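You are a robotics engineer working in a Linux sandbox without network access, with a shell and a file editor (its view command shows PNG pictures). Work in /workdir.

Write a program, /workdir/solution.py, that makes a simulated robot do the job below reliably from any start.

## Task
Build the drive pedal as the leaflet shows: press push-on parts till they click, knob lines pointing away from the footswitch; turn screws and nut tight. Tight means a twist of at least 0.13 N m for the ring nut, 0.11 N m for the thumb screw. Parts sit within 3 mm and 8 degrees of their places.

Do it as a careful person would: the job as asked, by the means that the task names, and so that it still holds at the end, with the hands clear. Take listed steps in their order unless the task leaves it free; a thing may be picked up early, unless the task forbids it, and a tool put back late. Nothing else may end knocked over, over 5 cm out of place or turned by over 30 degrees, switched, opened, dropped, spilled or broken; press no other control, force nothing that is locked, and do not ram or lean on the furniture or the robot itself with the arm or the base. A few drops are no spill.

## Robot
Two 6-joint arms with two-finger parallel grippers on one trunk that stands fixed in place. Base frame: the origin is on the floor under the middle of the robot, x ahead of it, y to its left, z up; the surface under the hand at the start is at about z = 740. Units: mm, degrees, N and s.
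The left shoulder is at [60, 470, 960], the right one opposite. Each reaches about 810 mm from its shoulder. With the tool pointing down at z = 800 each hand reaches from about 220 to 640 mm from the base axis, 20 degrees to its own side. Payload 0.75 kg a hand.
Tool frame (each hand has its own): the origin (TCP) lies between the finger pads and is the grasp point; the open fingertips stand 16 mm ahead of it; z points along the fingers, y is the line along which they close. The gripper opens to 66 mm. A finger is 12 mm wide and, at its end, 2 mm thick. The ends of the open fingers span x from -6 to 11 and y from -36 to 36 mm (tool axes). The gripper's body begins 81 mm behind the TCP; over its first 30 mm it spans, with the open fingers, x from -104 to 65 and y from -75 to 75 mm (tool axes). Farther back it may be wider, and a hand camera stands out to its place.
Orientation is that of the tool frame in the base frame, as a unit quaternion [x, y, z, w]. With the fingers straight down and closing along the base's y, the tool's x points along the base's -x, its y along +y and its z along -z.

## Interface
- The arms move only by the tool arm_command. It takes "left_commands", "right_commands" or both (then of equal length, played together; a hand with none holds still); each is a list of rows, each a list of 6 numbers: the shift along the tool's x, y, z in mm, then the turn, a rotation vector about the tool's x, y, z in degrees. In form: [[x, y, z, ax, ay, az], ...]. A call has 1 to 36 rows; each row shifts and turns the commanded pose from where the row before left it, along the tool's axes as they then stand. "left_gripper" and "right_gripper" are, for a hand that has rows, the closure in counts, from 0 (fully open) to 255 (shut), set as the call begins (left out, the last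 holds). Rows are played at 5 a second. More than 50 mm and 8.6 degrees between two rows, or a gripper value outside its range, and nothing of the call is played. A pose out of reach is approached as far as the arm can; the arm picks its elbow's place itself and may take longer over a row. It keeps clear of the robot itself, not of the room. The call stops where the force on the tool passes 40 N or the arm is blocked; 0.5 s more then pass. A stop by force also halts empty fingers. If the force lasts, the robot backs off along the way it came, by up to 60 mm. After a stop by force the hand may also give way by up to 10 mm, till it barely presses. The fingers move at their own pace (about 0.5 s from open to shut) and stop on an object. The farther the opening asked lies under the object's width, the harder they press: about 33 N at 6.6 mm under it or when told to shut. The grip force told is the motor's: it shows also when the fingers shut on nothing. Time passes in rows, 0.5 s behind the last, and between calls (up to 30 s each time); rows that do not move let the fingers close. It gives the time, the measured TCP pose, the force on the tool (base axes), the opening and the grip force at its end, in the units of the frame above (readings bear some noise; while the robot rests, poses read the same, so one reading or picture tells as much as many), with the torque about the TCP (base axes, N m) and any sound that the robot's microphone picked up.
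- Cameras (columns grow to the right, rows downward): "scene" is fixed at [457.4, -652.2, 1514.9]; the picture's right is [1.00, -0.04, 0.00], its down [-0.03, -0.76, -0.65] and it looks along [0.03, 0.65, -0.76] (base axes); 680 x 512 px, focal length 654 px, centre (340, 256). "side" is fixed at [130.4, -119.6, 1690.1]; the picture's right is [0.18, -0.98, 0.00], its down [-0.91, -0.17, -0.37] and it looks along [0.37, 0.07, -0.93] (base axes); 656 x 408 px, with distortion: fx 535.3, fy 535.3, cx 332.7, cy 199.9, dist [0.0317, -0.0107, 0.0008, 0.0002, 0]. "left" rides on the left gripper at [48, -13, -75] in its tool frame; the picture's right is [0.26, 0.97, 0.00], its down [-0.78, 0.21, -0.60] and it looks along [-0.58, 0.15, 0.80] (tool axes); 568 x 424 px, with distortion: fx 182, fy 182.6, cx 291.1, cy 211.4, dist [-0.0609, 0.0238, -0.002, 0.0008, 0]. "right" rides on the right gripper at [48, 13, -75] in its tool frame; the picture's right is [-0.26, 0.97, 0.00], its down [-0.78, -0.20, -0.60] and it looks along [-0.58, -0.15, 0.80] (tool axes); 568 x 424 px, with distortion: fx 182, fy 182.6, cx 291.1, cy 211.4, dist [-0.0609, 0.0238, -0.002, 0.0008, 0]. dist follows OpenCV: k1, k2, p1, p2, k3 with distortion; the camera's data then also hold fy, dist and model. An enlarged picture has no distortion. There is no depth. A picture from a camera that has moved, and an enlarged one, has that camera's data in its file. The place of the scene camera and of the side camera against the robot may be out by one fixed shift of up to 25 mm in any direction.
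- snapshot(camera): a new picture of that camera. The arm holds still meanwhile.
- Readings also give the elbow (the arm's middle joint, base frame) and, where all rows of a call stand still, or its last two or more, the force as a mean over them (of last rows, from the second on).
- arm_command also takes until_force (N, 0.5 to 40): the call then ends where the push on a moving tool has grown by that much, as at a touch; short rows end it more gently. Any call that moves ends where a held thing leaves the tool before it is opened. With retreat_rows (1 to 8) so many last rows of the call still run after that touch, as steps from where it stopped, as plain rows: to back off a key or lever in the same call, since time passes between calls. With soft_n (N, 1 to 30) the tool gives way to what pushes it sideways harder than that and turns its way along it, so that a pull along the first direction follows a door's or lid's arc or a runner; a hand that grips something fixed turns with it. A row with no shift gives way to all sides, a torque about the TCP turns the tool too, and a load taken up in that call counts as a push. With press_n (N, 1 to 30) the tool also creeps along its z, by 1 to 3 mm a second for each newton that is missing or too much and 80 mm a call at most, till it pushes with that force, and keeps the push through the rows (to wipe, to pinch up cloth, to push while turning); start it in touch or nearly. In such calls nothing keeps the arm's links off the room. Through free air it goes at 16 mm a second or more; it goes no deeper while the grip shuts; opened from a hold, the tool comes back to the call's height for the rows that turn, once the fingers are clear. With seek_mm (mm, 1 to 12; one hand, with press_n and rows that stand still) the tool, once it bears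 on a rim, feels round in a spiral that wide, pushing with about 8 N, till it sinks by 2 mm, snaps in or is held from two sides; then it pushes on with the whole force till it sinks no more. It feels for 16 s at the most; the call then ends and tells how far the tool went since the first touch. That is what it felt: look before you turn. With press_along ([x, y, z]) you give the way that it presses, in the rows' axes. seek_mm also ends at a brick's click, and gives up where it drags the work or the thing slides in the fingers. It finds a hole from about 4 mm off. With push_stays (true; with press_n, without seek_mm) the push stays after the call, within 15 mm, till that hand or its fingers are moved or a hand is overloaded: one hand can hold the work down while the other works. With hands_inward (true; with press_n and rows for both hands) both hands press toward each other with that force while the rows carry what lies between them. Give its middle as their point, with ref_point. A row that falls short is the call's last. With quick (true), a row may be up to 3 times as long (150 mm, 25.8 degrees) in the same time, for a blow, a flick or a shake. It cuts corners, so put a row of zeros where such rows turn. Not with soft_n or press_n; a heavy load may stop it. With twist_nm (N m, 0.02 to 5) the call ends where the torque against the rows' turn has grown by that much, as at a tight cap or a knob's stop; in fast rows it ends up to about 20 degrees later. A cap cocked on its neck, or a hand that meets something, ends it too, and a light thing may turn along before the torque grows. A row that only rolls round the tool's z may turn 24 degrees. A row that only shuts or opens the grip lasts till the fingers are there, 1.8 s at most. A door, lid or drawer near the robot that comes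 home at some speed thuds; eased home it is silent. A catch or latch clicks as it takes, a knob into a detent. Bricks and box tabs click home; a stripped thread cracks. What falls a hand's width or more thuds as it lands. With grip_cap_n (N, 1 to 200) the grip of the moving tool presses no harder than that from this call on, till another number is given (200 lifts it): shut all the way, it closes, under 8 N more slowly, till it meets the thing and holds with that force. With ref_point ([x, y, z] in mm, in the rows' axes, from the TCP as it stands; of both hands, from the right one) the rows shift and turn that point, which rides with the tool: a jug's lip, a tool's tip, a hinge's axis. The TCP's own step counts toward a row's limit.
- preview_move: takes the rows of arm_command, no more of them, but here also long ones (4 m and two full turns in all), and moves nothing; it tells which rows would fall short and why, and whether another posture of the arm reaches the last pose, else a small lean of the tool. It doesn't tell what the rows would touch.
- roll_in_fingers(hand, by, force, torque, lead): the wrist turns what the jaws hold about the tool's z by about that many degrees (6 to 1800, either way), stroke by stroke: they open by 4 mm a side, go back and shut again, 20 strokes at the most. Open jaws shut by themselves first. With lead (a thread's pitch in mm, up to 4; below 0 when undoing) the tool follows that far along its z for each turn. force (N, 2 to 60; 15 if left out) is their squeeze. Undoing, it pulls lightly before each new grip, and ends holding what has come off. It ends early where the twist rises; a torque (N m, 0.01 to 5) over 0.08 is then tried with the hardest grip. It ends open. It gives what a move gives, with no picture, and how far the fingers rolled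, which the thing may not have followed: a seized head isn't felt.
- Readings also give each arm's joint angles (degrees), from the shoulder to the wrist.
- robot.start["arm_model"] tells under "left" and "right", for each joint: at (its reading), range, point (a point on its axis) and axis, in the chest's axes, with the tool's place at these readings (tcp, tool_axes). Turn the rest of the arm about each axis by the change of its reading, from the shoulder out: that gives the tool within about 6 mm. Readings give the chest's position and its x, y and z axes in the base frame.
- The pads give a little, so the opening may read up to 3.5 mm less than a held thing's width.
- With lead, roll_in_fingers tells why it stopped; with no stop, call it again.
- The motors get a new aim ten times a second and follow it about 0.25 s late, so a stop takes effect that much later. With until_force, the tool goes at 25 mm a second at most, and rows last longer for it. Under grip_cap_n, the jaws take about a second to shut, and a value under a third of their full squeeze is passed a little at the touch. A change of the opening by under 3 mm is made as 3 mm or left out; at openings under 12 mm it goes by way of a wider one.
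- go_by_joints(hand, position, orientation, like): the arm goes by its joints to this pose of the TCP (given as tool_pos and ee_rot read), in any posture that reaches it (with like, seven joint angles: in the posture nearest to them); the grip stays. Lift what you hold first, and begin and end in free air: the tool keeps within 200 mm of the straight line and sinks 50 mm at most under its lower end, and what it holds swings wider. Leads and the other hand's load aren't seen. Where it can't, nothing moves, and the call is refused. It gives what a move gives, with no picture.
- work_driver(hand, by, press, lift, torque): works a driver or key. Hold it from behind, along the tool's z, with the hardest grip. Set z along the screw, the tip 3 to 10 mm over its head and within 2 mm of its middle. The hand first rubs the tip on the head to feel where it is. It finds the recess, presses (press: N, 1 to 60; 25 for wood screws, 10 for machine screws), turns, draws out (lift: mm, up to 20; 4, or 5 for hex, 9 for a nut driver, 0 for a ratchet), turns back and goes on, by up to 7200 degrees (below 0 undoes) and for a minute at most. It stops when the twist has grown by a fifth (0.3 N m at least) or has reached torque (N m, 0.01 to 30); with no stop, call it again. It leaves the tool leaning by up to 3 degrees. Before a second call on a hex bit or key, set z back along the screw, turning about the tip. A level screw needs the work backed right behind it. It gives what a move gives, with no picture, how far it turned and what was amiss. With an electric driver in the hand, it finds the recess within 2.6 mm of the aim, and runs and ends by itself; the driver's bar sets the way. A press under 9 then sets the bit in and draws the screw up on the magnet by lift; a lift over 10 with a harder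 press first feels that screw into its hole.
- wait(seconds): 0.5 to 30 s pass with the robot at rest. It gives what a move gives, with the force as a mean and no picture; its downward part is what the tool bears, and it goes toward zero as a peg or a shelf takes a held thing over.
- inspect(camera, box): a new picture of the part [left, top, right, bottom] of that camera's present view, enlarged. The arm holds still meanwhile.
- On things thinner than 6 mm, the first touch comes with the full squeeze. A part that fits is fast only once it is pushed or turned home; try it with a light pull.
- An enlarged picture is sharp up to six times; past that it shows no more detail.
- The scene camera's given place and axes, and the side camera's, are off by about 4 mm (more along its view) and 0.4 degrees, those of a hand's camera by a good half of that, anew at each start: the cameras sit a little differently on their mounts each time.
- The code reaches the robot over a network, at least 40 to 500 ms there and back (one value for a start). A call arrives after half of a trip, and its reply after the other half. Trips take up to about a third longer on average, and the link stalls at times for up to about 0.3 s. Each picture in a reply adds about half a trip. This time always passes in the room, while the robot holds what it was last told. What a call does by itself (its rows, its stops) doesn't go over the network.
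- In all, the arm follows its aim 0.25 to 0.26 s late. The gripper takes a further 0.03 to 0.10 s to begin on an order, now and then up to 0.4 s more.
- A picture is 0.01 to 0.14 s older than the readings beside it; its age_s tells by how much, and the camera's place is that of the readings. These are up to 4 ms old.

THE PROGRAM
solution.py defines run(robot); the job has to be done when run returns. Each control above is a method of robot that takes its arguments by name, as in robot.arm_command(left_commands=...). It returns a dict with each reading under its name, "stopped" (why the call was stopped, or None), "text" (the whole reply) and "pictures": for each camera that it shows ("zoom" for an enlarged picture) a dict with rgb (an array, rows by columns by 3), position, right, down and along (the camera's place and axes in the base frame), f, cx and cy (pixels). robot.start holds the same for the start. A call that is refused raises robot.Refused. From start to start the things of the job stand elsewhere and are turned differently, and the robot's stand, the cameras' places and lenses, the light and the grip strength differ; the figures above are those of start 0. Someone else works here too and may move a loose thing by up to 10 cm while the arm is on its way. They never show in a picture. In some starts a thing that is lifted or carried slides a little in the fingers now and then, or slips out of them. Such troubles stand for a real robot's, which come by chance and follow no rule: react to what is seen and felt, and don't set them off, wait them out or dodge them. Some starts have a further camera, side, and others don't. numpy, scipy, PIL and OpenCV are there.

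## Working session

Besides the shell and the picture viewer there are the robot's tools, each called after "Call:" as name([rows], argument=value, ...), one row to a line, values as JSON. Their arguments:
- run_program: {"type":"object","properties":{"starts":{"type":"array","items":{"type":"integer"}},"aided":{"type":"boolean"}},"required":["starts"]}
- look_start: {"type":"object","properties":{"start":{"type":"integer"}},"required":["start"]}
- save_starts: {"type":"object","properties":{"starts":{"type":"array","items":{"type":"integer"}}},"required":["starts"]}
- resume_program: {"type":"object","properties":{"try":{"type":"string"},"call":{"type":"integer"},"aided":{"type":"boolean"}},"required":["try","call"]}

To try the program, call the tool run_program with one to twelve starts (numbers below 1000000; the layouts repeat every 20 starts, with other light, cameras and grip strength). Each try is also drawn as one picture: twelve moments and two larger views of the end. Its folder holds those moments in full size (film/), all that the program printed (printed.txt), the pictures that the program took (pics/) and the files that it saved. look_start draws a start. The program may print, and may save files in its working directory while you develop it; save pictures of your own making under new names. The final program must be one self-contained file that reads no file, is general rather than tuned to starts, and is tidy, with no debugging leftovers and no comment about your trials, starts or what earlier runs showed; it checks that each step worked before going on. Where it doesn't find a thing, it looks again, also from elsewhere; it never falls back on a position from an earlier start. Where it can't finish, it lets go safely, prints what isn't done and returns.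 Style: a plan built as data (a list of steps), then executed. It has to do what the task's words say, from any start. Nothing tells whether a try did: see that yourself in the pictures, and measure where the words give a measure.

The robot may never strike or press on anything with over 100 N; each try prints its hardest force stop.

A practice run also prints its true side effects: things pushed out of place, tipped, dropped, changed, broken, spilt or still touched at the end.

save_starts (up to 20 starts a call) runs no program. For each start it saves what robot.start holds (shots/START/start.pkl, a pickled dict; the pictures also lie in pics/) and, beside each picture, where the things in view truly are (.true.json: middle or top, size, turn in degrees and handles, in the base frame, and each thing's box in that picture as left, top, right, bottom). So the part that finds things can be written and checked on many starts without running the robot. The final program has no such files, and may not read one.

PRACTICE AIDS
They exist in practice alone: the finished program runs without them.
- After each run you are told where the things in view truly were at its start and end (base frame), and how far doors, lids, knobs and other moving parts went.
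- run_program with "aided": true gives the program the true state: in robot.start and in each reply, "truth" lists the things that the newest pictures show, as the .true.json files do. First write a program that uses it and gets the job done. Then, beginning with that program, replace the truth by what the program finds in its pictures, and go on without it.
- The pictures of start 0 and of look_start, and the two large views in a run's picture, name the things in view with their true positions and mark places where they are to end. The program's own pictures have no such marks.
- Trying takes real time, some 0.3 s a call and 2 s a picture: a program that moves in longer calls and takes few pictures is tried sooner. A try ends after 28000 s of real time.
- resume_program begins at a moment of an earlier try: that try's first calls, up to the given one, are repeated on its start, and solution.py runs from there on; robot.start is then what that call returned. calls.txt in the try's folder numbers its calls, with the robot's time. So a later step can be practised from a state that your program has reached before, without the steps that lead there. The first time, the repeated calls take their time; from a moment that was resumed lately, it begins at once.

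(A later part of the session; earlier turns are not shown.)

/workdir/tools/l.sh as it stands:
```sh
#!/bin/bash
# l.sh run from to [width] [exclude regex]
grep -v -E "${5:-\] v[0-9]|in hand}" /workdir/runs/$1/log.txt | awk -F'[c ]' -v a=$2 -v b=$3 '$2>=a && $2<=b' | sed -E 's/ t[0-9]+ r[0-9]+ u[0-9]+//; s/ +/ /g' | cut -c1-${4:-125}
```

Call:
run_program(starts=[60,61,62,63,64,65,66,67,68,69,70,71], aided=true)

```text
start 60: the program crashed; ended at 1990 s after 913 calls; force stops 0; side effects: pj nut is still touched; picture: runs/042_start60/film.png
truly, at the start (base frame, mm): block battery middle [395.0, 115.0, 753.0], turned -48.0 degrees; circuit board middle [530.0, 126.0, 781.0], turned -90.0 degrees; pedal shell middle [530.0, 40.0, 766.0], turned -90.0 degrees; nylon washer middle [545.0, -150.0, 758.0], turned -90.0 degrees; transistor middle [543.0, -234.0, 753.0], turned -134.0 degrees; transistor middle [674.0, -280.0, 745.0], turned -11.0 degrees; transistor middle [559.0, -125.0, 753.0], turned 75.0 degrees; blue capacitor middle [533.0, -165.0, 754.0], turned -156.0 degrees; yellow capacitor middle [615.0, -282.0, 766.0], turned -90.0 degrees; red lamp middle [585.0, -308.0, 753.0], turned 54.0 degrees; ring nut middle [545.0, -205.0, 761.0], turned -90.0 degrees; footswitch cap middle [402.0, -141.0, 751.0], turned 76.0 degrees; pointer knob middle [509.0, -202.0, 757.0], turned -177.0 degrees; pointer knob middle [424.0, -260.0, 757.0], turned 173.0 degrees; pointer knob middle [465.0, -331.0, 757.0], turned -53.0 degrees; thumb screw middle [587.0, -227.0, 757.0], turned 125.0 degrees
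truly, at the end (base frame, mm): block battery middle [349.0, 76.0, 757.0], turned -90.0 degrees; circuit board middle [461.0, -179.0, 787.0], turned -90.0 degrees; pedal shell middle [447.0, -178.0, 773.0], turned -90.0 degrees; nylon washer middle [412.0, -178.0, 791.0], turned -46.0 degrees; transistor middle [471.0, -342.0, 754.0], turned 45.0 degrees; transistor middle [674.0, -280.0, 745.0], turned -11.0 degrees; transistor middle [479.0, -233.0, 754.0], turned 75.0 degrees; blue capacitor middle [444.0, -286.0, 754.0], turned -155.0 degrees; yellow capacitor middle [533.0, -398.0, 766.0], turned -104.0 degrees; red lamp middle [508.0, -420.0, 753.0], turned 47.0 degrees; ring nut middle [412.0, -179.0, 800.0], turned -76.0 degrees; footswitch cap middle [349.0, -279.0, 756.0], turned -163.0 degrees; pointer knob middle [429.0, -318.0, 757.0], turned -176.0 degrees; pointer knob middle [345.0, -377.0, 757.0], turned 174.0 degrees; pointer knob middle [388.0, -447.0, 757.0], turned -51.0 degrees; thumb screw middle [356.0, -179.0, 761.0], turned -102.0 degrees
dev time limit

start 61: the program ran to its end; ended at 1558 s after 697 calls; force stops 0; side effects: none; picture: runs/042_start61/film.png
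truly, at the start (base frame, mm): block battery middle [441.0, 226.0, 756.0], turned -165.0 degrees; circuit board middle [530.0, 126.0, 781.0], turned -90.0 degrees; pedal shell middle [530.0, 40.0, 766.0], turned -90.0 degrees; nylon washer middle [545.0, -150.0, 758.0], turned -90.0 degrees; transistor middle [578.0, -147.0, 753.0], turned 141.0 degrees; transistor middle [592.0, -201.0, 753.0], turned -177.0 degrees; transistor middle [654.0, -156.0, 744.0], turned -17.0 degrees; blue capacitor middle [533.0, -132.0, 754.0], turned 88.0 degrees; yellow capacitor middle [578.0, -326.0, 754.0], turned 162.0 degrees; red lamp middle [615.0, -320.0, 770.0], turned -90.0 degrees; ring nut middle [545.0, -205.0, 761.0], turned -90.0 degrees; footswitch cap middle [378.0, -184.0, 746.0], turned -115.0 degrees; pointer knob middle [346.0, -136.0, 748.0], turned 153.0 degrees; pointer knob middle [367.0, -350.0, 748.0], turned -81.0 degrees; pointer knob middle [327.0, -280.0, 748.0], turned -158.0 degrees; thumb screw middle [640.0, -253.0, 757.0], turned 116.0 degrees
truly, at the end (base frame, mm): block battery middle [432.0, 193.0, 757.0], turned -90.0 degrees; circuit board middle [543.0, -62.0, 786.0], turned -90.0 degrees; pedal shell middle [528.0, -61.0, 773.0], turned -90.0 degrees; nylon washer middle [544.0, -151.0, 758.0], turned -90.0 degrees; transistor middle [579.0, -149.0, 754.0], turned -38.0 degrees; transistor middle [596.0, -201.0, 753.0], turned -178.0 degrees; transistor middle [427.0, -327.0, 754.0], turned 89.0 degrees; blue capacitor middle [532.0, -129.0, 754.0], turned 88.0 degrees; yellow capacitor middle [587.0, -328.0, 754.0], turned -14.0 degrees; red lamp middle [615.0, -321.0, 770.0], turned -90.0 degrees; ring nut middle [545.0, -206.0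, 761.0], turned -89.0 degrees; footswitch cap middle [494.0, -62.0, 810.0], turned -69.0 degrees; pointer knob middle [590.0, -47.0, 799.0], turned -89.0 degrees; pointer knob middle [590.0, -76.0, 799.0], turned -88.0 degrees; pointer knob middle [569.0, -62.0, 799.0], turned -88.0 degrees; thumb screw middle [652.0, -284.0, 748.0], turned 0.0 degrees

start 62: the program ran to its end; ended at 1390 s after 601 calls; force stops 0; side effects: none; picture: runs/042_start62/film.png
truly, at the start (base frame, mm): block battery middle [446.0, 149.0, 757.0], turned 34.0 degrees; circuit board middle [530.0, 76.0, 781.0], turned -90.0 degrees; pedal shell middle [530.0, -10.0, 766.0], turned -90.0 degrees; nylon washer middle [545.0, -200.0, 758.0], turned -90.0 degrees; transistor middle [660.0, -333.0, 745.0], turned 166.0 degrees; transistor middle [643.0, -191.0, 753.0], turned 128.0 degrees; transistor middle [541.0, -225.0, 753.0], turned 84.0 degrees; blue capacitor middle [658.0, -256.0, 745.0], turned 104.0 degrees; yellow capacitor middle [615.0, -332.0, 766.0], turned -90.0 degrees; red lamp middle [581.0, -335.0, 753.0], turned 39.0 degrees; ring nut middle [545.0, -255.0, 761.0], turned -90.0 degrees; footswitch cap middle [386.0, -270.0, 746.0], turned -167.0 degrees; pointer knob middle [500.0, -208.0, 757.0], turned -175.0 degrees; pointer knob middle [513.0, -356.0, 757.0], turned 154.0 degrees; pointer knob middle [458.0, -419.0, 748.0], turned 149.0 degrees; thumb screw middle [686.0, -273.0, 748.0], turned -149.0 degrees
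truly, at the end (base frame, mm): block battery middle [344.0, -202.0, 764.0], turned -87.0 degrees; circuit board middle [422.0, -199.0, 786.0], turned -88.0 degrees; pedal shell middle [406.0, -199.0, 773.0], turned -88.0 degrees; nylon washer middle [425.0, -289.0, 758.0], turned -87.0 degrees; transistor middle [422.0, -217.0, 773.0], turned -130.0 degrees; transistor middle [420.0, -181.0, 773.0], turned -102.0 degrees; transistor middle [421.0, -199.0, 773.0], turned -163.0 degrees; blue capacitor middle [395.0, -182.0, 775.0], turned -165.0 degrees; yellow capacitor middle [397.0, -218.0, 775.0], turned -177.0 degrees; red lamp middle [396.0, -200.0, 779.0], turned 50.0 degrees; ring nut middle [428.0, -344.0, 761.0], turned -87.0 degrees; footswitch cap middle [320.0, -456.0, 760.0], turned 154.0 degrees; pointer knob middle [381.0, -299.0, 757.0], turned -172.0 degrees; pointer knob middle [402.0, -445.0, 757.0], turned 157.0 degrees; pointer knob middle [325.0, -336.0, 757.0], turned -87.0 degrees; thumb screw middle [686.0, -273.0, 748.0], turned -149.0 degrees

start 63: the program crashed; ended at 1951 s after 865 calls; force stops 0; side effects: pj screw1 is still touched; picture: runs/042_start63/film.png
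truly, at the start (base frame, mm): block battery middle [406.0, 165.0, 754.0], turned 84.0 degrees; circuit board middle [562.0, 150.0, 780.0], turned -134.0 degrees; pedal shell middle [530.0, 40.0, 766.0], turned -90.0 degrees; nylon washer middle [545.0, -150.0, 758.0], turned -90.0 degrees; transistor middle [571.0, -133.0, 753.0], turned 179.0 degrees; transistor middle [709.0, -262.0, 745.0], turned -79.0 degrees; transistor middle [654.0, -181.0, 744.0], turned -3.0 degrees; blue capacitor middle [667.0, -126.0, 745.0], turned 16.0 degrees; yellow capacitor middle [668.0, -304.0, 745.0], turned 84.0 degrees; red lamp middle [615.0, -320.0, 770.0], turned -90.0 degrees; ring nut middle [545.0, -205.0, 761.0], turned -90.0 degrees; footswitch cap middle [388.0, -210.0, 746.0], turned 154.0 degrees; pointer knob middle [335.0, -124.0, 748.0], turned -157.0 degrees; pointer knob middle [434.0, -256.0, 757.0], turned 156.0 degrees; pointer knob middle [341.0, -336.0, 748.0], turned -168.0 degrees; thumb screw middle [521.0, -247.0, 757.0], turned 167.0 degrees
truly, at the end (base frame, mm): block battery middle [354.0, 227.0, 748.0], turned 67.0 degrees; circuit board middle [464.0, -172.0, 786.0], turned -90.0 degrees; pedal shell middle [449.0, -171.0, 773.0], turned -90.0 degrees; nylon washer middle [463.0, -261.0, 758.0], turned -90.0 degrees; transistor middle [494.0, -244.0, 754.0], turned 0.0 degrees; transistor middle [709.0, -262.0, 745.0], turned -79.0 degrees; transistor middle [654.0, -181.0, 744.0], turned -3.0 degrees; blue capacitor middle [667.0, -126.0, 745.0], turned 16.0 degrees; yellow capacitor middle [668.0, -304.0, 745.0], turned 84.0 degrees; red lamp middle [533.0, -431.0, 770.0], turned -90.0 degrees; ring nut middle [463.0, -316.0, 761.0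], turned -90.0 degrees; footswitch cap middle [351.0, -435.0, 755.0], turned 35.0 degrees; pointer knob middle [375.0, -276.0, 757.0], turned -87.0 degrees; pointer knob middle [353.0, -366.0, 757.0], turned 156.0 degrees; pointer knob middle [399.0, -407.0, 757.0], turned -92.0 degrees; thumb screw middle [538.0, -172.0, 761.0], turned 2.0 degrees
dev time limit

start 64: the program ran to its end; ended at 1161 s after 536 calls; force stops 0; side effects: none; picture: runs/042_start64/film.png
truly, at the start (base frame, mm): block battery middle [444.0, 213.0, 757.0], turned -38.0 degrees; circuit board middle [559.0, 121.0, 780.0], turned -96.0 degrees; pedal shell middle [530.0, 40.0, 766.0], turned -90.0 degrees; nylon washer middle [545.0, -150.0, 758.0], turned -90.0 degrees; transistor middle [571.0, -129.0, 754.0], turned -9.0 degrees; transistor middle [529.0, -136.0, 754.0], turned -28.0 degrees; transistor middle [656.0, -139.0, 745.0], turned -147.0 degrees; blue capacitor middle [572.0, -255.0, 754.0], turned 33.0 degrees; yellow capacitor middle [583.0, -305.0, 754.0], turned 24.0 degrees; red lamp middle [642.0, -310.0, 753.0], turned -115.0 degrees; ring nut middle [545.0, -205.0, 761.0], turned -90.0 degrees; footswitch cap middle [364.0, -198.0, 746.0], turned 9.0 degrees; pointer knob middle [434.0, -221.0, 757.0], turned 138.0 degrees; pointer knob middle [473.0, -334.0, 757.0], turned -176.0 degrees; pointer knob middle [500.0, -280.0, 757.0], turned 125.0 degrees; thumb screw middle [582.0, -170.0, 757.0], turned 172.0 degrees
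truly, at the end (base frame, mm): block battery middle [448.0, 213.0, 757.0], turned -39.0 degrees; circuit board middle [544.0, -63.0, 786.0], turned -90.0 degrees; pedal shell middle [528.0, -62.0, 773.0], turned -90.0 degrees; nylon washer middle [545.0, -152.0, 758.0], turned -90.0 degrees; transistor middle [573.0, -125.0, 754.0], turned 71.0 degrees; transistor middle [533.0, -133.0, 754.0], turned 47.0 degrees; transistor middle [428.0, -325.0, 754.0], turned 1.0 degrees; blue capacitor middle [575.0, -257.0, 754.0], turned -49.0 degrees; yellow capacitor middle [584.0, -307.0, 754.0], turned -60.0 degrees; red lamp middle [430.0, -166.0, 753.0], turned 90.0 degrees; ring nut middle [545.0, -207.0, 761.0], turned -90.0 degrees; footswitch cap middle [495.0, -63.0, 810.0], turned 129.0 degrees; pointer knob middle [591.0, -77.0, 799.0], turned -93.0 degrees; pointer knob middle [591.0, -48.0, 799.0], turned -92.0 degrees; pointer knob middle [570.0, -63.0, 799.0], turned -93.0 degrees; thumb screw middle [582.0, -168.0, 757.0], turned 83.0 degrees

start 65: the program ran to its end; ended at 1655 s after 727 calls; force stops 0; side effects: none; picture: runs/042_start65/film.png
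truly, at the start (base frame, mm): block battery middle [416.0, 215.0, 757.0], turned -109.0 degrees; circuit board middle [530.0, 126.0, 781.0], turned -90.0 degrees; pedal shell middle [530.0, 40.0, 766.0], turned -90.0 degrees; nylon washer middle [545.0, -150.0, 758.0], turned -90.0 degrees; transistor middle [587.0, -117.0, 753.0], turned 159.0 degrees; transistor middle [637.0, -242.0, 753.0], turned 166.0 degrees; transistor middle [574.0, -253.0, 753.0], turned -160.0 degrees; blue capacitor middle [640.0, -276.0, 754.0], turned 101.0 degrees; yellow capacitor middle [569.0, -288.0, 754.0], turned 150.0 degrees; red lamp middle [641.0, -326.0, 753.0], turned 32.0 degrees; ring nut middle [545.0, -205.0, 761.0], turned -90.0 degrees; footswitch cap middle [445.0, -223.0, 755.0], turned 122.0 degrees; pointer knob middle [359.0, -88.0, 748.0], turned -179.0 degrees; pointer knob middle [378.0, -295.0, 748.0], turned 140.0 degrees; pointer knob middle [496.0, -285.0, 757.0], turned -128.0 degrees; thumb screw middle [679.0, -256.0, 748.0], turned -13.0 degrees
truly, at the end (base frame, mm): block battery middle [324.0, -165.0, 764.0], turned -89.0 degrees; circuit board middle [402.0, -164.0, 786.0], turned -89.0 degrees; pedal shell middle [387.0, -164.0, 773.0], turned -89.0 degrees; nylon washer middle [403.0, -254.0, 758.0], turned -89.0 degrees; transistor middle [401.0, -182.0, 773.0], turned -31.0 degrees; transistor middle [401.0, -146.0, 773.0], turned 91.0 degrees; transistor middle [401.0, -164.0, 773.0], turned -148.0 degrees; blue capacitor middle [376.0, -147.0, 775.0], turned 1.0 degrees; yellow capacitor middle [376.0, -183.0, 775.0], turned -94.0 degrees; red lamp middle [376.0, -165.0, 779.0], turned 43.0 degrees; ring nut middle [404.0, -309.0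, 761.0], turned -89.0 degrees; footswitch cap middle [304.0, -328.0, 755.0], turned 123.0 degrees; pointer knob middle [351.0, -297.0, 757.0], turned -88.0 degrees; pointer knob middle [313.0, -258.0, 757.0], turned -92.0 degrees; pointer knob middle [357.0, -389.0, 757.0], turned -127.0 degrees; thumb screw middle [679.0, -256.0, 748.0], turned -13.0 degrees

start 66: the program crashed; ended at 2059 s after 824 calls; force stops 0; side effects: pj shell is still touched; picture: runs/042_start66/film.png
truly, at the start (base frame, mm): block battery middle [434.0, 240.0, 757.0], turned -23.0 degrees; circuit board middle [554.0, 190.0, 780.0], turned 98.0 degrees; pedal shell middle [530.0, 90.0, 766.0], turned -90.0 degrees; nylon washer middle [545.0, -100.0, 758.0], turned -90.0 degrees; transistor middle [641.0, -75.0, 754.0], turned -47.0 degrees; transistor middle [586.0, -78.0, 754.0], turned -65.0 degrees; transistor middle [684.0, -219.0, 745.0], turned 133.0 degrees; blue capacitor middle [523.0, -114.0, 754.0], turned -47.0 degrees; yellow capacitor middle [615.0, -232.0, 766.0], turned -90.0 degrees; red lamp middle [615.0, -270.0, 770.0], turned -90.0 degrees; ring nut middle [545.0, -155.0, 761.0], turned -90.0 degrees; footswitch cap middle [408.0, -152.0, 751.0], turned -122.0 degrees; pointer knob middle [482.0, -88.0, 757.0], turned 123.0 degrees; pointer knob middle [402.0, -194.0, 749.0], turned -89.0 degrees; pointer knob middle [495.0, -267.0, 757.0], turned 89.0 degrees; thumb screw middle [545.0, -213.0, 765.0], turned -90.0 degrees
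truly, at the end (base frame, mm): block battery middle [365.0, 117.0, 757.0], turned -24.0 degrees; circuit board middle [471.0, -136.0, 786.0], turned -91.0 degrees; pedal shell middle [456.0, -136.0, 773.0], turned -91.0 degrees; nylon washer middle [470.0, -225.0, 758.0], turned -90.0 degrees; transistor middle [377.0, -268.0, 754.0], turned -121.0 degrees; transistor middle [512.0, -205.0, 754.0], turned -44.0 degrees; transistor middle [684.0, -219.0, 745.0], turned 133.0 degrees; blue capacitor middle [453.0, -240.0, 754.0], turned -1.0 degrees; yellow capacitor middle [538.0, -358.0, 766.0], turned -90.0 degrees; red lamp middle [538.0, -396.0, 770.0], turned -90.0 degrees; ring nut middle [469.0, -280.0, 761.0], turned -90.0 degrees; footswitch cap middle [353.0, -321.0, 760.0], turned 1.0 degrees; pointer knob middle [406.0, -213.0, 757.0], turned 123.0 degrees; pointer knob middle [353.0, -399.0, 757.0], turned -13.0 degrees; pointer knob middle [421.0, -392.0, 757.0], turned 89.0 degrees; thumb screw middle [546.0, -138.0, 761.0], turned -12.0 degrees
dev time limit

start 67: the program ran to its end; ended at 1277 s after 536 calls; force stops 0; side effects: none; picture: runs/042_start67/film.png
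truly, at the start (base frame, mm): block battery middle [434.0, 211.0, 757.0], turned -36.0 degrees; circuit board middle [562.0, 152.0, 779.0], turned 96.0 degrees; pedal shell middle [530.0, 40.0, 766.0], turned -90.0 degrees; nylon washer middle [545.0, -150.0, 758.0], turned -90.0 degrees; transistor middle [654.0, -213.0, 745.0], turned 45.0 degrees; transistor middle [587.0, -260.0, 753.0], turned -93.0 degrees; transistor middle [527.0, -270.0, 753.0], turned 4.0 degrees; blue capacitor middle [660.0, -104.0, 745.0], turned -90.0 degrees; yellow capacitor middle [615.0, -282.0, 766.0], turned -90.0 degrees; red lamp middle [595.0, -329.0, 753.0], turned -16.0 degrees; ring nut middle [545.0, -205.0, 761.0], turned -90.0 degrees; footswitch cap middle [462.0, -197.0, 755.0], turned 76.0 degrees; pointer knob middle [341.0, -133.0, 748.0], turned 51.0 degrees; pointer knob middle [349.0, -305.0, 748.0], turned 175.0 degrees; pointer knob middle [388.0, -315.0, 748.0], turned 9.0 degrees; thumb screw middle [576.0, -207.0, 757.0], turned 87.0 degrees
truly, at the end (base frame, mm): block battery middle [436.0, 212.0, 757.0], turned -37.0 degrees; circuit board middle [542.0, -62.0, 786.0], turned -90.0 degrees; pedal shell middle [526.0, -62.0, 773.0], turned -90.0 degrees; nylon washer middle [542.0, -151.0, 758.0], turned -90.0 degrees; transistor middle [453.0, -208.0, 754.0], turned -90.0 degrees; transistor middle [586.0, -256.0, 754.0], turned 85.0 degrees; transistor middle [524.0, -271.0, 754.0], turned 1.0 degrees; blue capacitor middle [660.0, -104.0, 745.0], turned -90.0 degrees; yellow capacitor middle [612.0, -283.0, 766.0], turned -89.0 degrees; red lamp middle [593.0, -328.0, 753.0], turned -8.0 degrees; ring nut middle [543.0, -206.0, 761.0], turned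 -90.0 degrees; footswitch cap middle [493.0, -62.0, 810.0], turned -57.0 degrees; pointer knob middle [568.0, -62.0, 799.0], turned -89.0 degrees; pointer knob middle [589.0, -47.0, 799.0], turned -88.0 degrees; pointer knob middle [588.0, -76.0, 799.0], turned -89.0 degrees; thumb screw middle [574.0, -204.0, 757.0], turned 84.0 degrees

start 68: the program ran to its end; ended at 1546 s after 691 calls; force stops 0; side effects: none; picture: runs/042_start68/film.png
truly, at the start (base frame, mm): block battery middle [396.0, 172.0, 753.0], turned 139.0 degrees; circuit board middle [530.0, 126.0, 781.0], turned -90.0 degrees; pedal shell middle [530.0, 40.0, 766.0], turned -90.0 degrees; nylon washer middle [545.0, -150.0, 758.0], turned -90.0 degrees; transistor middle [534.0, -136.0, 753.0], turned 86.0 degrees; transistor middle [578.0, -145.0, 753.0], turned 116.0 degrees; transistor middle [641.0, -267.0, 753.0], turned 55.0 degrees; blue capacitor middle [664.0, -139.0, 745.0], turned -2.0 degrees; yellow capacitor middle [659.0, -298.0, 745.0], turned 2.0 degrees; red lamp middle [585.0, -313.0, 753.0], turned -130.0 degrees; ring nut middle [545.0, -205.0, 761.0], turned -90.0 degrees; footswitch cap middle [409.0, -193.0, 751.0], turned 82.0 degrees; pointer knob middle [323.0, -199.0, 748.0], turned 147.0 degrees; pointer knob middle [428.0, -333.0, 757.0], turned -51.0 degrees; pointer knob middle [367.0, -247.0, 748.0], turned 136.0 degrees; thumb screw middle [664.0, -219.0, 748.0], turned 33.0 degrees
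truly, at the end (base frame, mm): block battery middle [321.0, -171.0, 764.0], turned -88.0 degrees; circuit board middle [399.0, -169.0, 786.0], turned -89.0 degrees; pedal shell middle [383.0, -170.0, 773.0], turned -89.0 degrees; nylon washer middle [401.0, -259.0, 758.0], turned -89.0 degrees; transistor middle [398.0, -151.0, 773.0], turned -42.0 degrees; transistor middle [398.0, -187.0, 773.0], turned -120.0 degrees; transistor middle [398.0, -169.0, 773.0], turned -158.0 degrees; blue capacitor middle [373.0, -152.0, 775.0], turned -29.0 degrees; yellow capacitor middle [373.0, -188.0, 775.0], turned 92.0 degrees; red lamp middle [373.0, -170.0, 779.0], turned -132.0 degrees; ring nut middle [403.0, -314.0, 761.0], turned -88.0 degrees; footswitch cap middle [311.0, -290.0, 755.0], turned 20.0 degrees; pointer knob middle [339.0, -343.0, 757.0], turned -91.0 degrees; pointer knob middle [290.0, -445.0, 757.0], turned -49.0 degrees; pointer knob middle [291.0, -372.0, 757.0], turned -91.0 degrees; thumb screw middle [664.0, -219.0, 748.0], turned 33.0 degrees

start 69: the program crashed; ended at 2224 s after 1017 calls; force stops 0; side effects: pj nut is still touched; picture: runs/042_start69/film.png
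truly, at the start (base frame, mm): block battery middle [399.0, 159.0, 754.0], turned 140.0 degrees; circuit board middle [569.0, 149.0, 781.0], turned 69.0 degrees; pedal shell middle [530.0, 40.0, 766.0], turned -90.0 degrees; nylon washer middle [545.0, -150.0, 758.0], turned -90.0 degrees; transistor middle [569.0, -153.0, 753.0], turned 119.0 degrees; transistor middle [663.0, -153.0, 744.0], turned -119.0 degrees; transistor middle [580.0, -275.0, 753.0], turned 99.0 degrees; blue capacitor middle [638.0, -130.0, 754.0], turned -81.0 degrees; yellow capacitor middle [615.0, -282.0, 766.0], turned -90.0 degrees; red lamp middle [586.0, -322.0, 753.0], turned -157.0 degrees; ring nut middle [545.0, -205.0, 761.0], turned -90.0 degrees; footswitch cap middle [326.0, -136.0, 746.0], turned 167.0 degrees; pointer knob middle [377.0, -117.0, 748.0], turned -57.0 degrees; pointer knob middle [420.0, -337.0, 757.0], turned -168.0 degrees; pointer knob middle [512.0, -394.0, 748.0], turned -64.0 degrees; thumb screw middle [692.0, -249.0, 748.0], turned 172.0 degrees
truly, at the end (base frame, mm): block battery middle [352.0, 13.0, 757.0], turned -93.0 degrees; circuit board middle [463.0, -173.0, 787.0], turned -91.0 degrees; pedal shell middle [448.0, -173.0, 773.0], turned -91.0 degrees; nylon washer middle [414.0, -172.0, 791.0], turned 179.0 degrees; transistor middle [485.0, -265.0, 754.0], turned 119.0 degrees; transistor middle [663.0, -153.0, 744.0], turned -119.0 degrees; transistor middle [498.0, -383.0, 754.0], turned 97.0 degrees; blue capacitor middle [555.0, -238.0, 754.0], turned 98.0 degrees; yellow capacitor middle [531.0, -394.0, 766.0], turned -90.0 degrees; red lamp middle [509.0, -431.0, 753.0], turned 23.0 degrees; ring nut middle [414.0, -172.0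, 802.0], turned 131.0 degrees; footswitch cap middle [399.0, -409.0, 755.0], turned -132.0 degrees; pointer knob middle [398.0, -343.0, 758.0], turned -90.0 degrees; pointer knob middle [350.0, -435.0, 758.0], turned -88.0 degrees; pointer knob middle [359.0, -291.0, 758.0], turned -94.0 degrees; thumb screw middle [357.0, -171.0, 761.0], turned 173.0 degrees
dev time limit

start 70: the program ran to its end; ended at 1288 s after 531 calls; force stops 0; side effects: none; picture: runs/042_start70/film.png
truly, at the start (base frame, mm): block battery middle [421.0, 126.0, 757.0], turned 122.0 degrees; circuit board middle [530.0, 76.0, 781.0], turned -90.0 degrees; pedal shell middle [530.0, -10.0, 766.0], turned -90.0 degrees; nylon washer middle [545.0, -200.0, 758.0], turned -90.0 degrees; transistor middle [526.0, -197.0, 753.0], turned 168.0 degrees; transistor middle [627.0, 39.0, 753.0], turned -166.0 degrees; transistor middle [709.0, -318.0, 745.0], turned -94.0 degrees; blue capacitor middle [658.0, -96.0, 745.0], turned -75.0 degrees; yellow capacitor middle [579.0, -369.0, 754.0], turned -118.0 degrees; red lamp middle [615.0, -370.0, 770.0], turned -90.0 degrees; ring nut middle [545.0, -255.0, 761.0], turned -90.0 degrees; footswitch cap middle [432.0, -246.0, 755.0], turned -139.0 degrees; pointer knob middle [338.0, -187.0, 748.0], turned -159.0 degrees; pointer knob middle [494.0, -438.0, 748.0], turned 30.0 degrees; pointer knob middle [439.0, -320.0, 757.0], turned 140.0 degrees; thumb screw middle [576.0, -312.0, 757.0], turned 110.0 degrees
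truly, at the end (base frame, mm): block battery middle [423.0, 128.0, 757.0], turned 121.0 degrees; circuit board middle [541.0, -111.0, 786.0], turned -90.0 degrees; pedal shell middle [526.0, -110.0, 773.0], turned -91.0 degrees; nylon washer middle [542.0, -200.0, 758.0], turned -90.0 degrees; transistor middle [527.0, -198.0, 754.0], turned -12.0 degrees; transistor middle [630.0, 40.0, 754.0], turned 12.0 degrees; transistor middle [709.0, -318.0, 745.0], turned -94.0 degrees; blue capacitor middle [425.0, -373.0, 754.0], turned 0.0 degrees; yellow capacitor middle [580.0, -364.0, 754.0], turned 60.0 degrees; red lamp middle [611.0, -370.0, 770.0], turned -90.0 degrees; ring nut middle [542.0, -255.0, 761.0], turned -90.0 degrees; footswitch cap middle [492.0, -111.0, 810.0], turned 153.0 degrees; pointer knob middle [588.0, -126.0, 799.0], turned -90.0 degrees; pointer knob middle [567.0, -111.0, 799.0], turned -91.0 degrees; pointer knob middle [588.0, -97.0, 799.0], turned -91.0 degrees; thumb screw middle [574.0, -311.0, 757.0], turned 110.0 degrees

start 71: the program crashed; ended at 1352 s after 450 calls; force stops 0; side effects: none; picture: runs/042_start71/film.png
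truly, at the start (base frame, mm): block battery middle [424.0, 192.0, 757.0], turned -92.0 degrees; circuit board middle [530.0, 126.0, 781.0], turned -90.0 degrees; pedal shell middle [530.0, 40.0, 766.0], turned -90.0 degrees; nylon washer middle [545.0, -150.0, 758.0], turned -90.0 degrees; transistor middle [591.0, -276.0, 753.0], turned 6.0 degrees; transistor middle [655.0, -147.0, 745.0], turned -173.0 degrees; transistor middle [589.0, -119.0, 753.0], turned 60.0 degrees; blue capacitor middle [683.0, -261.0, 745.0], turned 72.0 degrees; yellow capacitor middle [615.0, -282.0, 766.0], turned -90.0 degrees; red lamp middle [615.0, -320.0, 770.0], turned -90.0 degrees; ring nut middle [545.0, -205.0, 761.0], turned -90.0 degrees; footswitch cap middle [425.0, -163.0, 755.0], turned -66.0 degrees; pointer knob middle [396.0, -121.0, 749.0], turned 89.0 degrees; pointer knob middle [434.0, -308.0, 757.0], turned -122.0 degrees; pointer knob middle [438.0, -416.0, 748.0], turned 148.0 degrees; thumb screw middle [675.0, -214.0, 748.0], turned -140.0 degrees
truly, at the end (base frame, mm): block battery middle [317.0, -174.0, 764.0], turned -88.0 degrees; circuit board middle [396.0, -173.0, 786.0], turned -89.0 degrees; pedal shell middle [380.0, -73.0, 766.0], turned -89.0 degrees; nylon washer middle [397.0, -263.0, 758.0], turned -89.0 degrees; transistor middle [450.0, -387.0, 754.0], turned 10.0 degrees; transistor middle [655.0, -147.0, 745.0], turned -173.0 degrees; transistor middle [394.0, -173.0, 773.0], turned -147.0 degrees; blue capacitor middle [683.0, -261.0, 745.0], turned 72.0 degrees; yellow capacitor middle [469.0, -393.0, 766.0], turned -89.0 degrees; red lamp middle [470.0, -431.0, 770.0], turned -89.0 degrees; ring nut middle [398.0, -318.0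, 761.0], turned -89.0 degrees; footswitch cap middle [277.0, -278.0, 755.0], turned -65.0 degrees; pointer knob middle [284.0, -360.0, 757.0], turned -44.0 degrees; pointer knob middle [290.0, -423.0, 757.0], turned -120.0 degrees; pointer knob middle [334.0, -388.0, 757.0], turned -91.0 degrees; thumb screw middle [675.0, -214.0, 748.0], turned -140.0 degrees
dev: too many troubles
```

```bash
cd /workdir; for s in 60 61 62 63 64 65 66 67 68 69 70 71; do echo "== $s"; grep -E "TROUBLE|GAVE| ! .*(force|block)" runs/042_start$s/log.txt | sed -E 's/ t[0-9]+ r[0-9]+ u[0-9]+//' | cut -c1-120; grep STEP runs/042_start$s/log.txt | sed -E 's/\[c([0-9]+) t([0-9]+) r([0-9]+) u([0-9]+)\] STEP ([0-9]+).*/\5:r\3/' | tr '\n' ' '; tail -1 runs/042_start$s/log.txt | cut -c1-30; done
```

```text
== 60
[c384] TROUBLE the fingers have lost the screw
[c544] TROUBLE the fingers met something
0:r0 1:r570 3:r815 11:r908 12:r918 13:r1015 14:r1930 15:r2146 16:r3180 17:r3292 [c913 t1990 r3501 u213] stroke
== 61
[c70] TROUBLE the battery is not to be seen
0:r0 1:r865 3:r1293 11:r1379 12:r1388 14:r1464 18:r1658 19:r1746 20:r1880 21:r1999 22:r2116 [c697 t1558 r2403 u247] SAVED 
== 62
0:r0 1:r611 2:r929 3:r1021 4:r1110 5:r1334 6:r1612 7:r1743 8:r1899 9:r1977 10:r2124 11:r2140 12:r2148 [c601 t1389 r2265 u167] SAVED 
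== 63
[c407] TROUBLE the screw does not go in
[c681] TROUBLE the fingers met something
0:r0 1:r552 3:r826 11:r911 12:r922 13:r1026 14:r2573 15:r3008 [c865 t1951 r3506 u200] stroke
== 64
0:r0 1:r550 3:r786 11:r865 12:r877 14:r977 18:r1273 19:r1467 20:r1594 21:r1683 22:r1794 [c536 t1161 r2073 u139] SAVED 
== 65
[c299] TROUBLE the fingers met something
[c408] TROUBLE the fingers met something
0:r0 1:r583 2:r944 3:r1041 4:r1172 5:r1346 6:r1589 7:r1727 8:r1841 9:r2072 10:r2216 11:r2227 12:r2236 [c727 t1655 r2342 u209] SAVED 
== 66
[c166] TROUBLE the cap is not where it was
[c460] TROUBLE the fingers have lost the screw
[c642] TROUBLE the screw is not where it was
0:r0 1:r535 3:r1012 11:r1126 12:r1136 13:r1253 14:r2120 15:r2487 [c824 t2058 r3506 u184]   back
== 67
0:r0 1:r535 3:r881 11:r967 12:r976 14:r1053 18:r1303 19:r1475 20:r1590 21:r1656 22:r1783 [c536 t1276 r2069 u136] SAVED 
== 68
[c589] TROUBLE the blue capacitor cannot be gripped where it lies
0:r0 1:r513 2:r927 3:r1017 4:r1113 5:r1235 6:r1344 7:r1474 8:r1646 9:r1810 10:r1977 11:r1990 12:r2002 [c691 t1546 r2117 u178] SAVED 
== 69
[c716] TROUBLE the screw has slipped
0:r0 1:r515 3:r932 11:r1073 12:r1082 13:r1172 14:r2202 15:r2428 16:r3338 17:r3418 [c1017 t2224 r3506 u219] strok
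== 70
0:r1 1:r563 3:r818 11:r923 12:r933 14:r1022 18:r1273 19:r1458 20:r1621 21:r1725 22:r1883 [c531 t1287 r2172 u134] SAVED 
== 71
[c292] TROUBLE the fingers met something
[c362] TROUBLE the transistor cannot be gripped where it lies
[c369] TROUBLE the transistor cannot be gripped where it lies
[c376] TROUBLE the transistor cannot be gripped where it lies
[c384] TROUBLE the transistor cannot be gripped where it lies
[c384] GAVE UP 5 the transistor cannot be gripped where it lies
[c391] TROUBLE the transistor cannot be gripped where it lies
[c398] TROUBLE the transistor cannot be gripped where it lies
[c406] TROUBLE the transistor cannot be gripped where it lies
[c413] TROUBLE the transistor cannot be gripped where it lies
[c413] GAVE UP 6 the transistor cannot be gripped where it lies
[c420] TROUBLE the transistor cannot be gripped where it lies
[c428] TROUBLE the transistor cannot be gripped where it lies
[c435] TROUBLE the transistor cannot be gripped where it lies
[c442] TROUBLE the transistor cannot be gripped where it lies
[c442] GAVE UP 7 the transistor cannot be gripped where it lies
[c450] TROUBLE the transistor cannot be gripped where it lies
0:r0 1:r524 2:r780 3:r934 4:r1023 5:r1329 6:r1478 7:r1624 8:r1766 [c450 t1352 r1792 u313] TROUBL
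```

```bash
cd /workdir; tools/l.sh 042_start60 296 420 150 "\] v[0-9]|in hand|back " | head -90
```

```text
[c296] lined up [-0.83 -0.04 -0.62 -0.53 0.63 0.02]
[c301] lined up [-0.68 -0.03 1.1 -1.24 3.08 0.2 ]
[c302] enter 7.90 5.09 [-0.94 -0.7 5.09 -0.18 0.18 -0. ] F [-5 -5 3] model [-9 -6 10]
[c303] enter 7.90 4.89 [-0.81 -0.67 4.89 -0.12 0.16 -0.04] F [ 1 0 13] model [-11 -8 15]
[c304] sink 3 4.78 [ 0.11 0. 4.78 0.04 -0.03 0.06] F [ 3 1 18] model [-10 -7 18]
[c305] down (1.7372225883800925, 5.145213580291511, 3.5311588944728975)
[c308] sits screw 0.57 5.41 1.68 False
[c308] strokes right [ 0.34 0.01 -0.94] -156.00 -204.00
[c318] at grip [-0.89 -0.29 -1.71 0.11 0.02 -0.05]
[c319] stroke 0 twist -0.02 gap 14.30 [-0.52 0.4 -1.64 -0. 0.02 0.43] F [14 9 0] model [ 36 21 -10]
[c321] seen [0.53 4.07 0.58] []
[c322] stroke 1 twist -0.06 gap 14.60 [ 0.37 -0.24 0.09 0.16 -0.37 0.09] F [16 9 -2] model [ 9 5 -6]
[c325] stroke 2 twist -0.01 gap 14.30 [ 0.68 0.13 0.79 0.18 -0.07 0.31] F [14 8 -1] model [34 20 -8]
[c329] stroke 3 twist 0.04 gap 14.60 [ 1.5 0.06 2.75 0.06 -0.26 0.49] F [11 7 1] model [37 22 -6]
[c331] stroke 4 twist -0.00 gap 14.30 [-0.25 0.6 -0.8 0.01 0.09 0.41] F [14 9 0] model [39 23 -9]
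[c333] seen [0.6 3.7 0.63] []
[c334] stroke 5 twist 0.02 gap 14.30 [-0.19 1.2 0.59 -0.07 0.04 0.49] F [12 8 0] model [47 28 -9]
[c337] stroke 6 twist 0.02 gap 14.60 [ 0.38 0.08 0.69 0.12 -0.02 0.22] F [14 8 0] model [31 18 -7]
[c339] stroke 7 twist -0.01 gap 14.30 [ 0.33 0.08 -0.46 -0.05 -0.16 0.34] F [11 6 1] model [31 18 -8]
[c342] stroke 8 twist -0.01 gap 14.60 [-0.4 1.5 -0.63 0.18 -0.06 0.44] F [12 7 0] model [32 19 -8]
[c344] seen [0.67 3.31 0.61] []
[c347] stroke 9 twist 0.08 gap 14.30 [ 2.21 -0.87 2.74 0.08 -0.12 0.45] F [11 5 3] model [47 27 -6]
[c351] stroke 10 twist 0.03 gap 14.30 [ 2.08 -0.55 3.5 0.04 -0.35 0.38] F [11 6 3] model [34 19 -4]
[c355] stroke 11 twist 0.04 gap 14.00 [ 3.59 -1.16 3.37 -0.02 -0.45 0.25] F [12 4 3] model [46 26 -5]
[c359] stroke 12 twist 0.02 gap 14.30 [ 1.75 -0.45 2.14 0.12 -0.27 0.5 ] F [12 6 3] model [36 20 -6]
[c361] seen [0.47 2.9 0.66] []
[c364] stroke 13 twist 0.08 gap 13.80 [ 4.12 -1.49 4.41 -0.03 -0.64 0.31] F [12 4 5] model [42 24 -4]
[c368] stroke 14 twist 0.07 gap 14.30 [ 4.31 -1.61 4.06 -0.16 -0.41 0.16] F [11 4 3] model [58 33 -5]
[c372] stroke 15 twist -0.06 gap 14.30 [ 2.11 -0.61 0.58 0.11 0.04 0.12] F [14 6 1] model [52 30 -9]
[c376] stroke 16 twist 0.03 gap 13.50 [ 4.74 -1.73 3.26 0.22 -0.65 0.14] F [14 6 1] model [38 21 -5]
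[c378] seen [0.38 2.52 0.65] []
[c381] stroke 17 twist 0.01 gap 0.00 [ 5.75 2.71 1.03 0.5 -1.19 -0.35] F [20 12 -4] model [46 27 -8]
[c384] TROUBLE the fingers have lost the screw
[c392] sits screw 0.40 3.35 0.76 False
[c392] strokes right [ 0.34 0. -0.94] -156.00 -204.00
[c398] at grip [-0.14 0.15 0.76 0.16 -0.16 0.08]
[c399] stroke 0 twist 0.07 gap 14.30 [ 0.57 1.08 1.07 -0.01 0.08 0.4 ] F [12 9 -2] model [ 49 29 -10]
[c401] seen [0.32 3.1 0.34] []
[c403] stroke 1 twist 0.02 gap 14.30 [-0.27 0.22 -1.27 0.16 -0.16 0.26] F [14 8 -1] model [19 11 -9]
[c407] stroke 2 twist 0.04 gap 14.60 [ 0.93 -0.49 1.4 -0.06 -0.08 0.26] F [11 7 1] model [39 22 -8]
[c410] stroke 3 twist 0.10 gap 14.30 [-0.32 0.09 -0.69 -0.1 0.12 0.59] F [12 8 0] model [ 45 26 -11]
[c413] stroke 4 twist 0.11 gap 14.30 [ 0.88 -0.12 -0.02 0.21 0.17 0.34] F [14 8 0] model [ 49 28 -10]
[c415] seen [0.29 2.65 0.57] []
[c416] stroke 5 twist 0.04 gap 14.30 [ 0.37 -0.28 -0.49 -0.04 -0.06 -0.04] F [14 10 -3] model [28 16 -8]
[c420] stroke 6 twist -0.04 gap 14.30 [ 0.81 -0.3 0.25 0.02 -0.12 0.2 ] F [13 7 -1] model [30 17 -8]
```

```bash
cd /workdir; tools/l.sh 042_start71 270 365 150 | tail -42
```

```text
[c272] sink 3 1.66 [ 0.23 -0.27 1.66 -0.08 -0.2 0.19] F [-1 -1 7] model [ -9 -11 18]
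[c273] down (0.28978584662083073, 1.9323530540297043, 1.7972135829366127)
[c276] sits board 0.26 0.67 0.27 True
[c276] truth [{'centre': [394.0, -174.0, 786.0], 'yaw': -89.0, 'tilt': 0, 'foot_top_z': [762.0, 811.0]}] est [ 397.89 -172.4 786.92]
[c276] SAVED p3 call 276
[c276] STEP 4 fit the transistor at (-1, 0) on the board
[c281] direct transistor inf
[c281] by stopover 11.34
[c281] take transistor right cost 11.34 z [ 0. 1. -0.] [ 0.25 0.04 -0.97] [-3. 1.5 3.65] [ 452.07 -386.34 753.85]
[c290] at grip [ 1.46 0.57 8.1 0.16 -0.56 -0.46]
[c292] TROUBLE the fingers met something
[c300] direct transistor inf
[c300] by stopover 5.25
[c300] take transistor right cost 5.25 z [1. 0. 0.] [-0. 0. -1.] [2. 0. 4.] [ 444.34 -226.63 753.82]
[c306] at grip [-0.66 0.18 -0.09 -0.22 0.03 -0.05]
[c307] gap 7.80 9
[c312] set down [ 0.07 -0.7 -0.69 -0.19 -0.02 0.22]
[c318] direct transistor 5.16
[c318] take transistor right cost 5.16 z [ 0.77 0. -0.64] [-0. 0.63 -0.77] [-1.29 0. 4.47] [ 560.65 -270.47 743.26]
[c323] at grip [ 0.31 -0.2 -0.2 -0.1 -0.04 0.1 ]
[c324] gap 7.80 9
[c335] lined up [ 0.33 -0.01 0.35 -0.13 -0.26 0.02]
[c336] enter 4.60 4.51 [ 0.7 0.57 4.51 -0. -0.33 -0.05] F [-3 -3 5] model [-16 -6 17]
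[c337] enter 4.60 4.31 [ 0.75 0.85 4.31 0.11 -0.49 0.01] F [-3 -2 7] model [-16 -6 18]
[c345] lined up [ 0.69 -0.53 -0.82 -0.29 -0.02 -0.1 ]
[c347] lined up [-0.32 -0.21 -0.41 -0.02 -0.09 0.09]
[c348] enter 4.60 1.97 [-0.01 0.07 1.97 0.05 0.02 -0.08] F [-5 -1 4] model [-13 -5 13]
[c349] enter 4.60 1.55 [ 0.73 0.88 1.55 0.17 -0.05 -0.05] F [-6 -3 8] model [-10 -4 16]
[c350] sink 3 1.49 [0.06 0.21 1.49 0.05 0.01 0.09] F [-10 -6 12] model [-11 -5 19]
[c351] push 4 [0.17 0.3 1.47 0.02 0.07 0.05] F [-9 -6 13] model [-10 -5 20]
[c352] push 7 [ 0.41 0.39 1.25 -0.04 -0.02 0.07] F [-8 -6 16] model [-9 -4 21]
[c353] ! arm_command None snap
[c353] new keys {'heard': 'snap'}
[c353] push 10 [ 0.38 0.05 0.21 -0.27 -0.24 0.24] F [-6 -6 20] model [-7 -4 22]
[c354] down (1.037280556439384, 0.18283329298094486, 0.31522068245010243)
[c357] sits transistor 0.37 0.32 0.97 True
[c357] truth [{'centre': [394.0, -173.0, 773.0], 'yaw': -147.0, 'tilt': 0, 'foot_top_z': [765.0, 782.0]}] est [ 396.87 -172.3 773.59]
[c357] SAVED p4 call 357
[c357] STEP 5 fit the transistor at (-1, 18) on the board
[c362] direct transistor inf
[c362] by stopover inf
[c362] TROUBLE the transistor cannot be gripped where it lies
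```

```bash
cd /workdir; grep -E "\] v[0-9]" runs/042_start71/log.txt | awk -F'[c ]' '$2>=276 && $2<=362' | cut -c1-110 | sed -n '1,4p;20,30p'; awk '$1>=347 && $1<=381' runs/042_start60/trace.txt | cut -c1-170
```

```text
[c276 t719 r1023 u103] v103 r mat:0.77/0.3 plate:0.63/0.3 shell:0.91/0.2 board:0.66/1.4 chi 7
[c279 t728 r1030 u103] v104 r mat:0.87/0.9 transistor:0.67/4.9 chi 11
[c281 t736 r1036 u104] v105 r mat:0.67/0.7 transistor:0.68/1.5 chi 9
[c283 t752 r1059 u114] v106 r mat:0.75/0.2 transistor:0.70/3.1 chi 4
[c362 t941 r1340 u128] v122 r mat:0.87/0.8 transistor:0.67/1.3 chi 4
347 r p [ 470.4 -167.9  768.1] aim-q [-0.02 -2.87  1.11  0.22 -1.15  0.57] gap 14.3 F [11  5  3] tw -0.08 q [30.4 54.1 59.2 14.2 79.1 48.5]
348 r p [ 468.9 -165.6  763.8] aim-q [ 0.03 -2.14  0.05  0.01  0.09  0.05] gap 22.4 F [12 10 -2] tw 0.02 q [36.1 63.3 41.7  1.6 94.  10.9]
349 r p [ 468.9 -165.1  764. ] aim-q [-0.04 -1.97 -0.21  0.07  0.4  -0.01] gap 22.4 F [ 0  1 -1] tw 0.03 q [36.1 63.3 41.6  1.7 93.9 10.9]
350 r p [ 469.6 -163.2  769.1] aim-q [-0.04 -1.97  0.75 -0.2  -0.45 -0.02] gap 22.4 F [-1 -1  0] tw -0.01 q [36.1 63.3 40.7  2.  94.8 10.9]
351 r p [ 470.3 -167.6  768.9] aim-q [-0.11 -2.6   0.82  0.31 -0.89  0.42] gap 14.3 F [11  6  3] tw -0.03 q [30.5 53.9 59.5 14.1 78.8 48.6]
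352 r p [ 468.9 -164.6  766.1] aim-q [-0.06 -2.25  0.7   0.02 -0.48 -0.06] gap 22.1 F [4 3 0] tw -0.02 q [36.2 63.4 41.   1.6 94.6 11. ]
353 r p [ 471.3 -163.2  770.8] aim-q [-0.02 -1.98  1.25 -0.   -0.77  0.02] gap 22.1 F [4 2 1] tw -0.02 q [36.1 63.4 40.   1.6 95.2 11. ]
354 r p [ 470.9 -163.   768.9] aim-q [-0.08 -2.    0.94  0.02 -0.32 -0.03] gap 22.1 F [5 3 1] tw -0.05 q [36.2 63.4 40.3  1.6 94.8 11. ]
355 r p [ 471.8 -168.2  768.8] aim-q [-0.01 -2.76  1.16  0.42 -1.01  0.33] gap 14.0 F [12  4  3] tw -0.04 q [30.4 54.1 59.2 14.  78.9 48.7]
356 r p [ 468.7 -161.6  765. ] aim-q [-0.3  -2.36  0.81 -0.09 -0.12 -0.27] gap 22.1 F [12  9 -1] tw 0.03 q [36.4 63.5 40.9  1.7 94.2 11.2]
357 r p [ 468.7 -163.3  766.5] aim-q [-0.06 -1.98  0.28 -0.38 -0.05 -0.03] gap 22.1 F [-8 -6 -1] tw -0.01 q [36.4 63.5 40.7  1.4 94.8 11.2]
358 r p [ 469.8 -164.4  767.9] aim-q [-0.09 -1.99  0.61  0.04 -0.41 -0.1 ] gap 22.1 F [-12 -10   0] tw 0.02 q [36.4 63.5 40.4  0.9 95.1 11.2]
359 r p [ 470.  -167.5  767.5] aim-q [-0.11 -2.74  0.82  0.23 -0.83  0.61] gap 14.3 F [12  6  3] tw -0.02 q [30.5 54.  59.5 14.2 78.7 48.4]
360 r p [ 470.8 -162.5  770.7] aim-q [-0.1  -2.05  1.35 -0.17 -0.81 -0.07] gap 22.4 F [-13  -9   1] tw 0.01 q [36.2 63.2 40.4  1.8 94.9 11. ]
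362 r p [ 471.6 -162.5  767.7] aim-q [-0.06 -1.98  0.7  -0.14  0.02 -0.08] gap 22.4 F [-3 -3  0] tw 0.01 q [36.1 63.2 40.9  1.7 94.  11. ]
363 r p [ 471.8 -162.7  770.3] aim-q [-0.13 -1.98  1.19  0.07 -0.58 -0.15] gap 22.4 F [9 7 0] tw 0.00 q [36.2 63.2 40.4  1.5 94.7 11.1]
364 r p [ 472.6 -168.3  769.8] aim-q [ 0.03 -2.61  1.11  0.49 -0.93  0.41] gap 13.8 F [12  4  5] tw -0.08 q [30.4 53.9 59.1 13.9 78.9 48.7]
365 r p [ 470.5 -163.2  768.2] aim-q [-0.08 -1.95  0.64 -0.12 -0.3  -0.16] gap 21.6 F [-13  -9  -1] tw -0.02 q [36.1 63.2 40.9  1.7 94.4 11.1]
366 r p [ 470.9 -163.1  765.8] aim-q [-0.09 -2.01  0.37 -0.07  0.22 -0.07] gap 21.6 F [ 2  2 -1] tw -0.01 q [36.1 63.2 41.2  1.6 93.8 11.1]
367 r p [ 472.  -162.4  769.8] aim-q [-0.08 -1.95  1.06 -0.06 -0.34 -0.08] gap 21.6 F [-8 -6  0] tw 0.06 q [36.1 63.2 40.5  1.6 94.5 11.1]
368 r p [ 472.8 -168.5  769.5] aim-q [ 0.04 -2.85  1.49  0.53 -1.21  0.16] gap 14.3 F [11  4  3] tw -0.07 q [30.3 54.2 58.7 13.9 79.3 48.9]
369 r p [ 471.2 -163.   767.8] aim-q [-0.07 -2.31  1.29 -0.1  -0.65  0.04] gap 22.4 F [-7 -5  0] tw 0.02 q [36.1 63.6 40.2  1.7 94.8 10.9]
370 r p [ 471.5 -162.8  770.8] aim-q [-0.08 -1.95  1.19 -0.08 -0.78 -0.06] gap 22.4 F [-13  -9   1] tw -0.05 q [36.1 63.6 39.7  1.7 95.4 10.9]
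371 r p [ 470.1 -163.8  766.1] aim-q [-0.1  -2.    0.34 -0.01 -0.04 -0.05] gap 22.4 F [-10  -8   0] tw 0.02 q [36.1 63.6 40.6  1.6 94.6 10.9]
372 r p [ 470.6 -167.5  766. ] aim-q [ 0.01 -3.13  1.2   0.05 -0.89  0.35] gap 14.3 F [14  6  1] tw 0.06 q [30.4 54.5 59.  14.4 79.  48.7]
373 r p [ 470.6 -163.9  764.6] aim-q [-0.02 -2.68  1.33 -0.11 -0.64 -0.1 ] gap 22.4 F [ 0  0 -1] tw 0.02 q [36.1 64.  40.1  1.7 94.7 11. ]
374 r p [ 471.9 -162.1  768.7] aim-q [-0.08 -2.    0.95 -0.16 -0.17 -0.04] gap 22.4 F [1 1 0] tw 0.03 q [36.1 64.  39.2  1.9 95.3 11. ]
375 r p [ 472.6 -162.8  768.8] aim-q [-0.05 -2.    0.99  0.01 -0.16 -0.06] gap 22.4 F [0 0 0] tw -0.00 q [36.1 64.  39.2  1.7 95.4 11. ]
376 r p [ 473.3 -168.6  768.7] aim-q [ 0.16 -2.66  0.97  0.29 -0.51  0.53] gap 13.5 F [14  6  1] tw -0.03 q [30.2 54.  59.2 14.1 78.6 48.5]
377 r p [ 471.9 -161.9  768.1] aim-q [-0.14 -2.5   1.78 -0.05 -0.78 -0.19] gap 22.4 F [10  7  0] tw 0.00 q [36.2 63.8 39.7  1.6 94.9 11.1]
379 r p [ 472.  -163.8  769.6] aim-q [ 0.01 -2.    1.06  0.03 -0.6  -0.06] gap 22.4 F [-11  -8   1] tw -0.01 q [36.1 63.8 39.4  1.4 95.5 11.1]
380 r p [ 473.1 -162.   771.5] aim-q [-0.09 -1.98  1.48  0.03 -0.64 -0.12] gap 22.4 F [-11  -7   1] tw -0.01 q [36.1 63.8 39.   1.6 95.6 11.1]
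381 r p [ 474.4 -164.   766.4] aim-q [-0.15 -2.96  1.18  0.08  0.29  0.  ] gap 0.0 F [20 12 -4] tw -0.01 q [30.5 54.3 59.  14.3 77.8 49.1]
```

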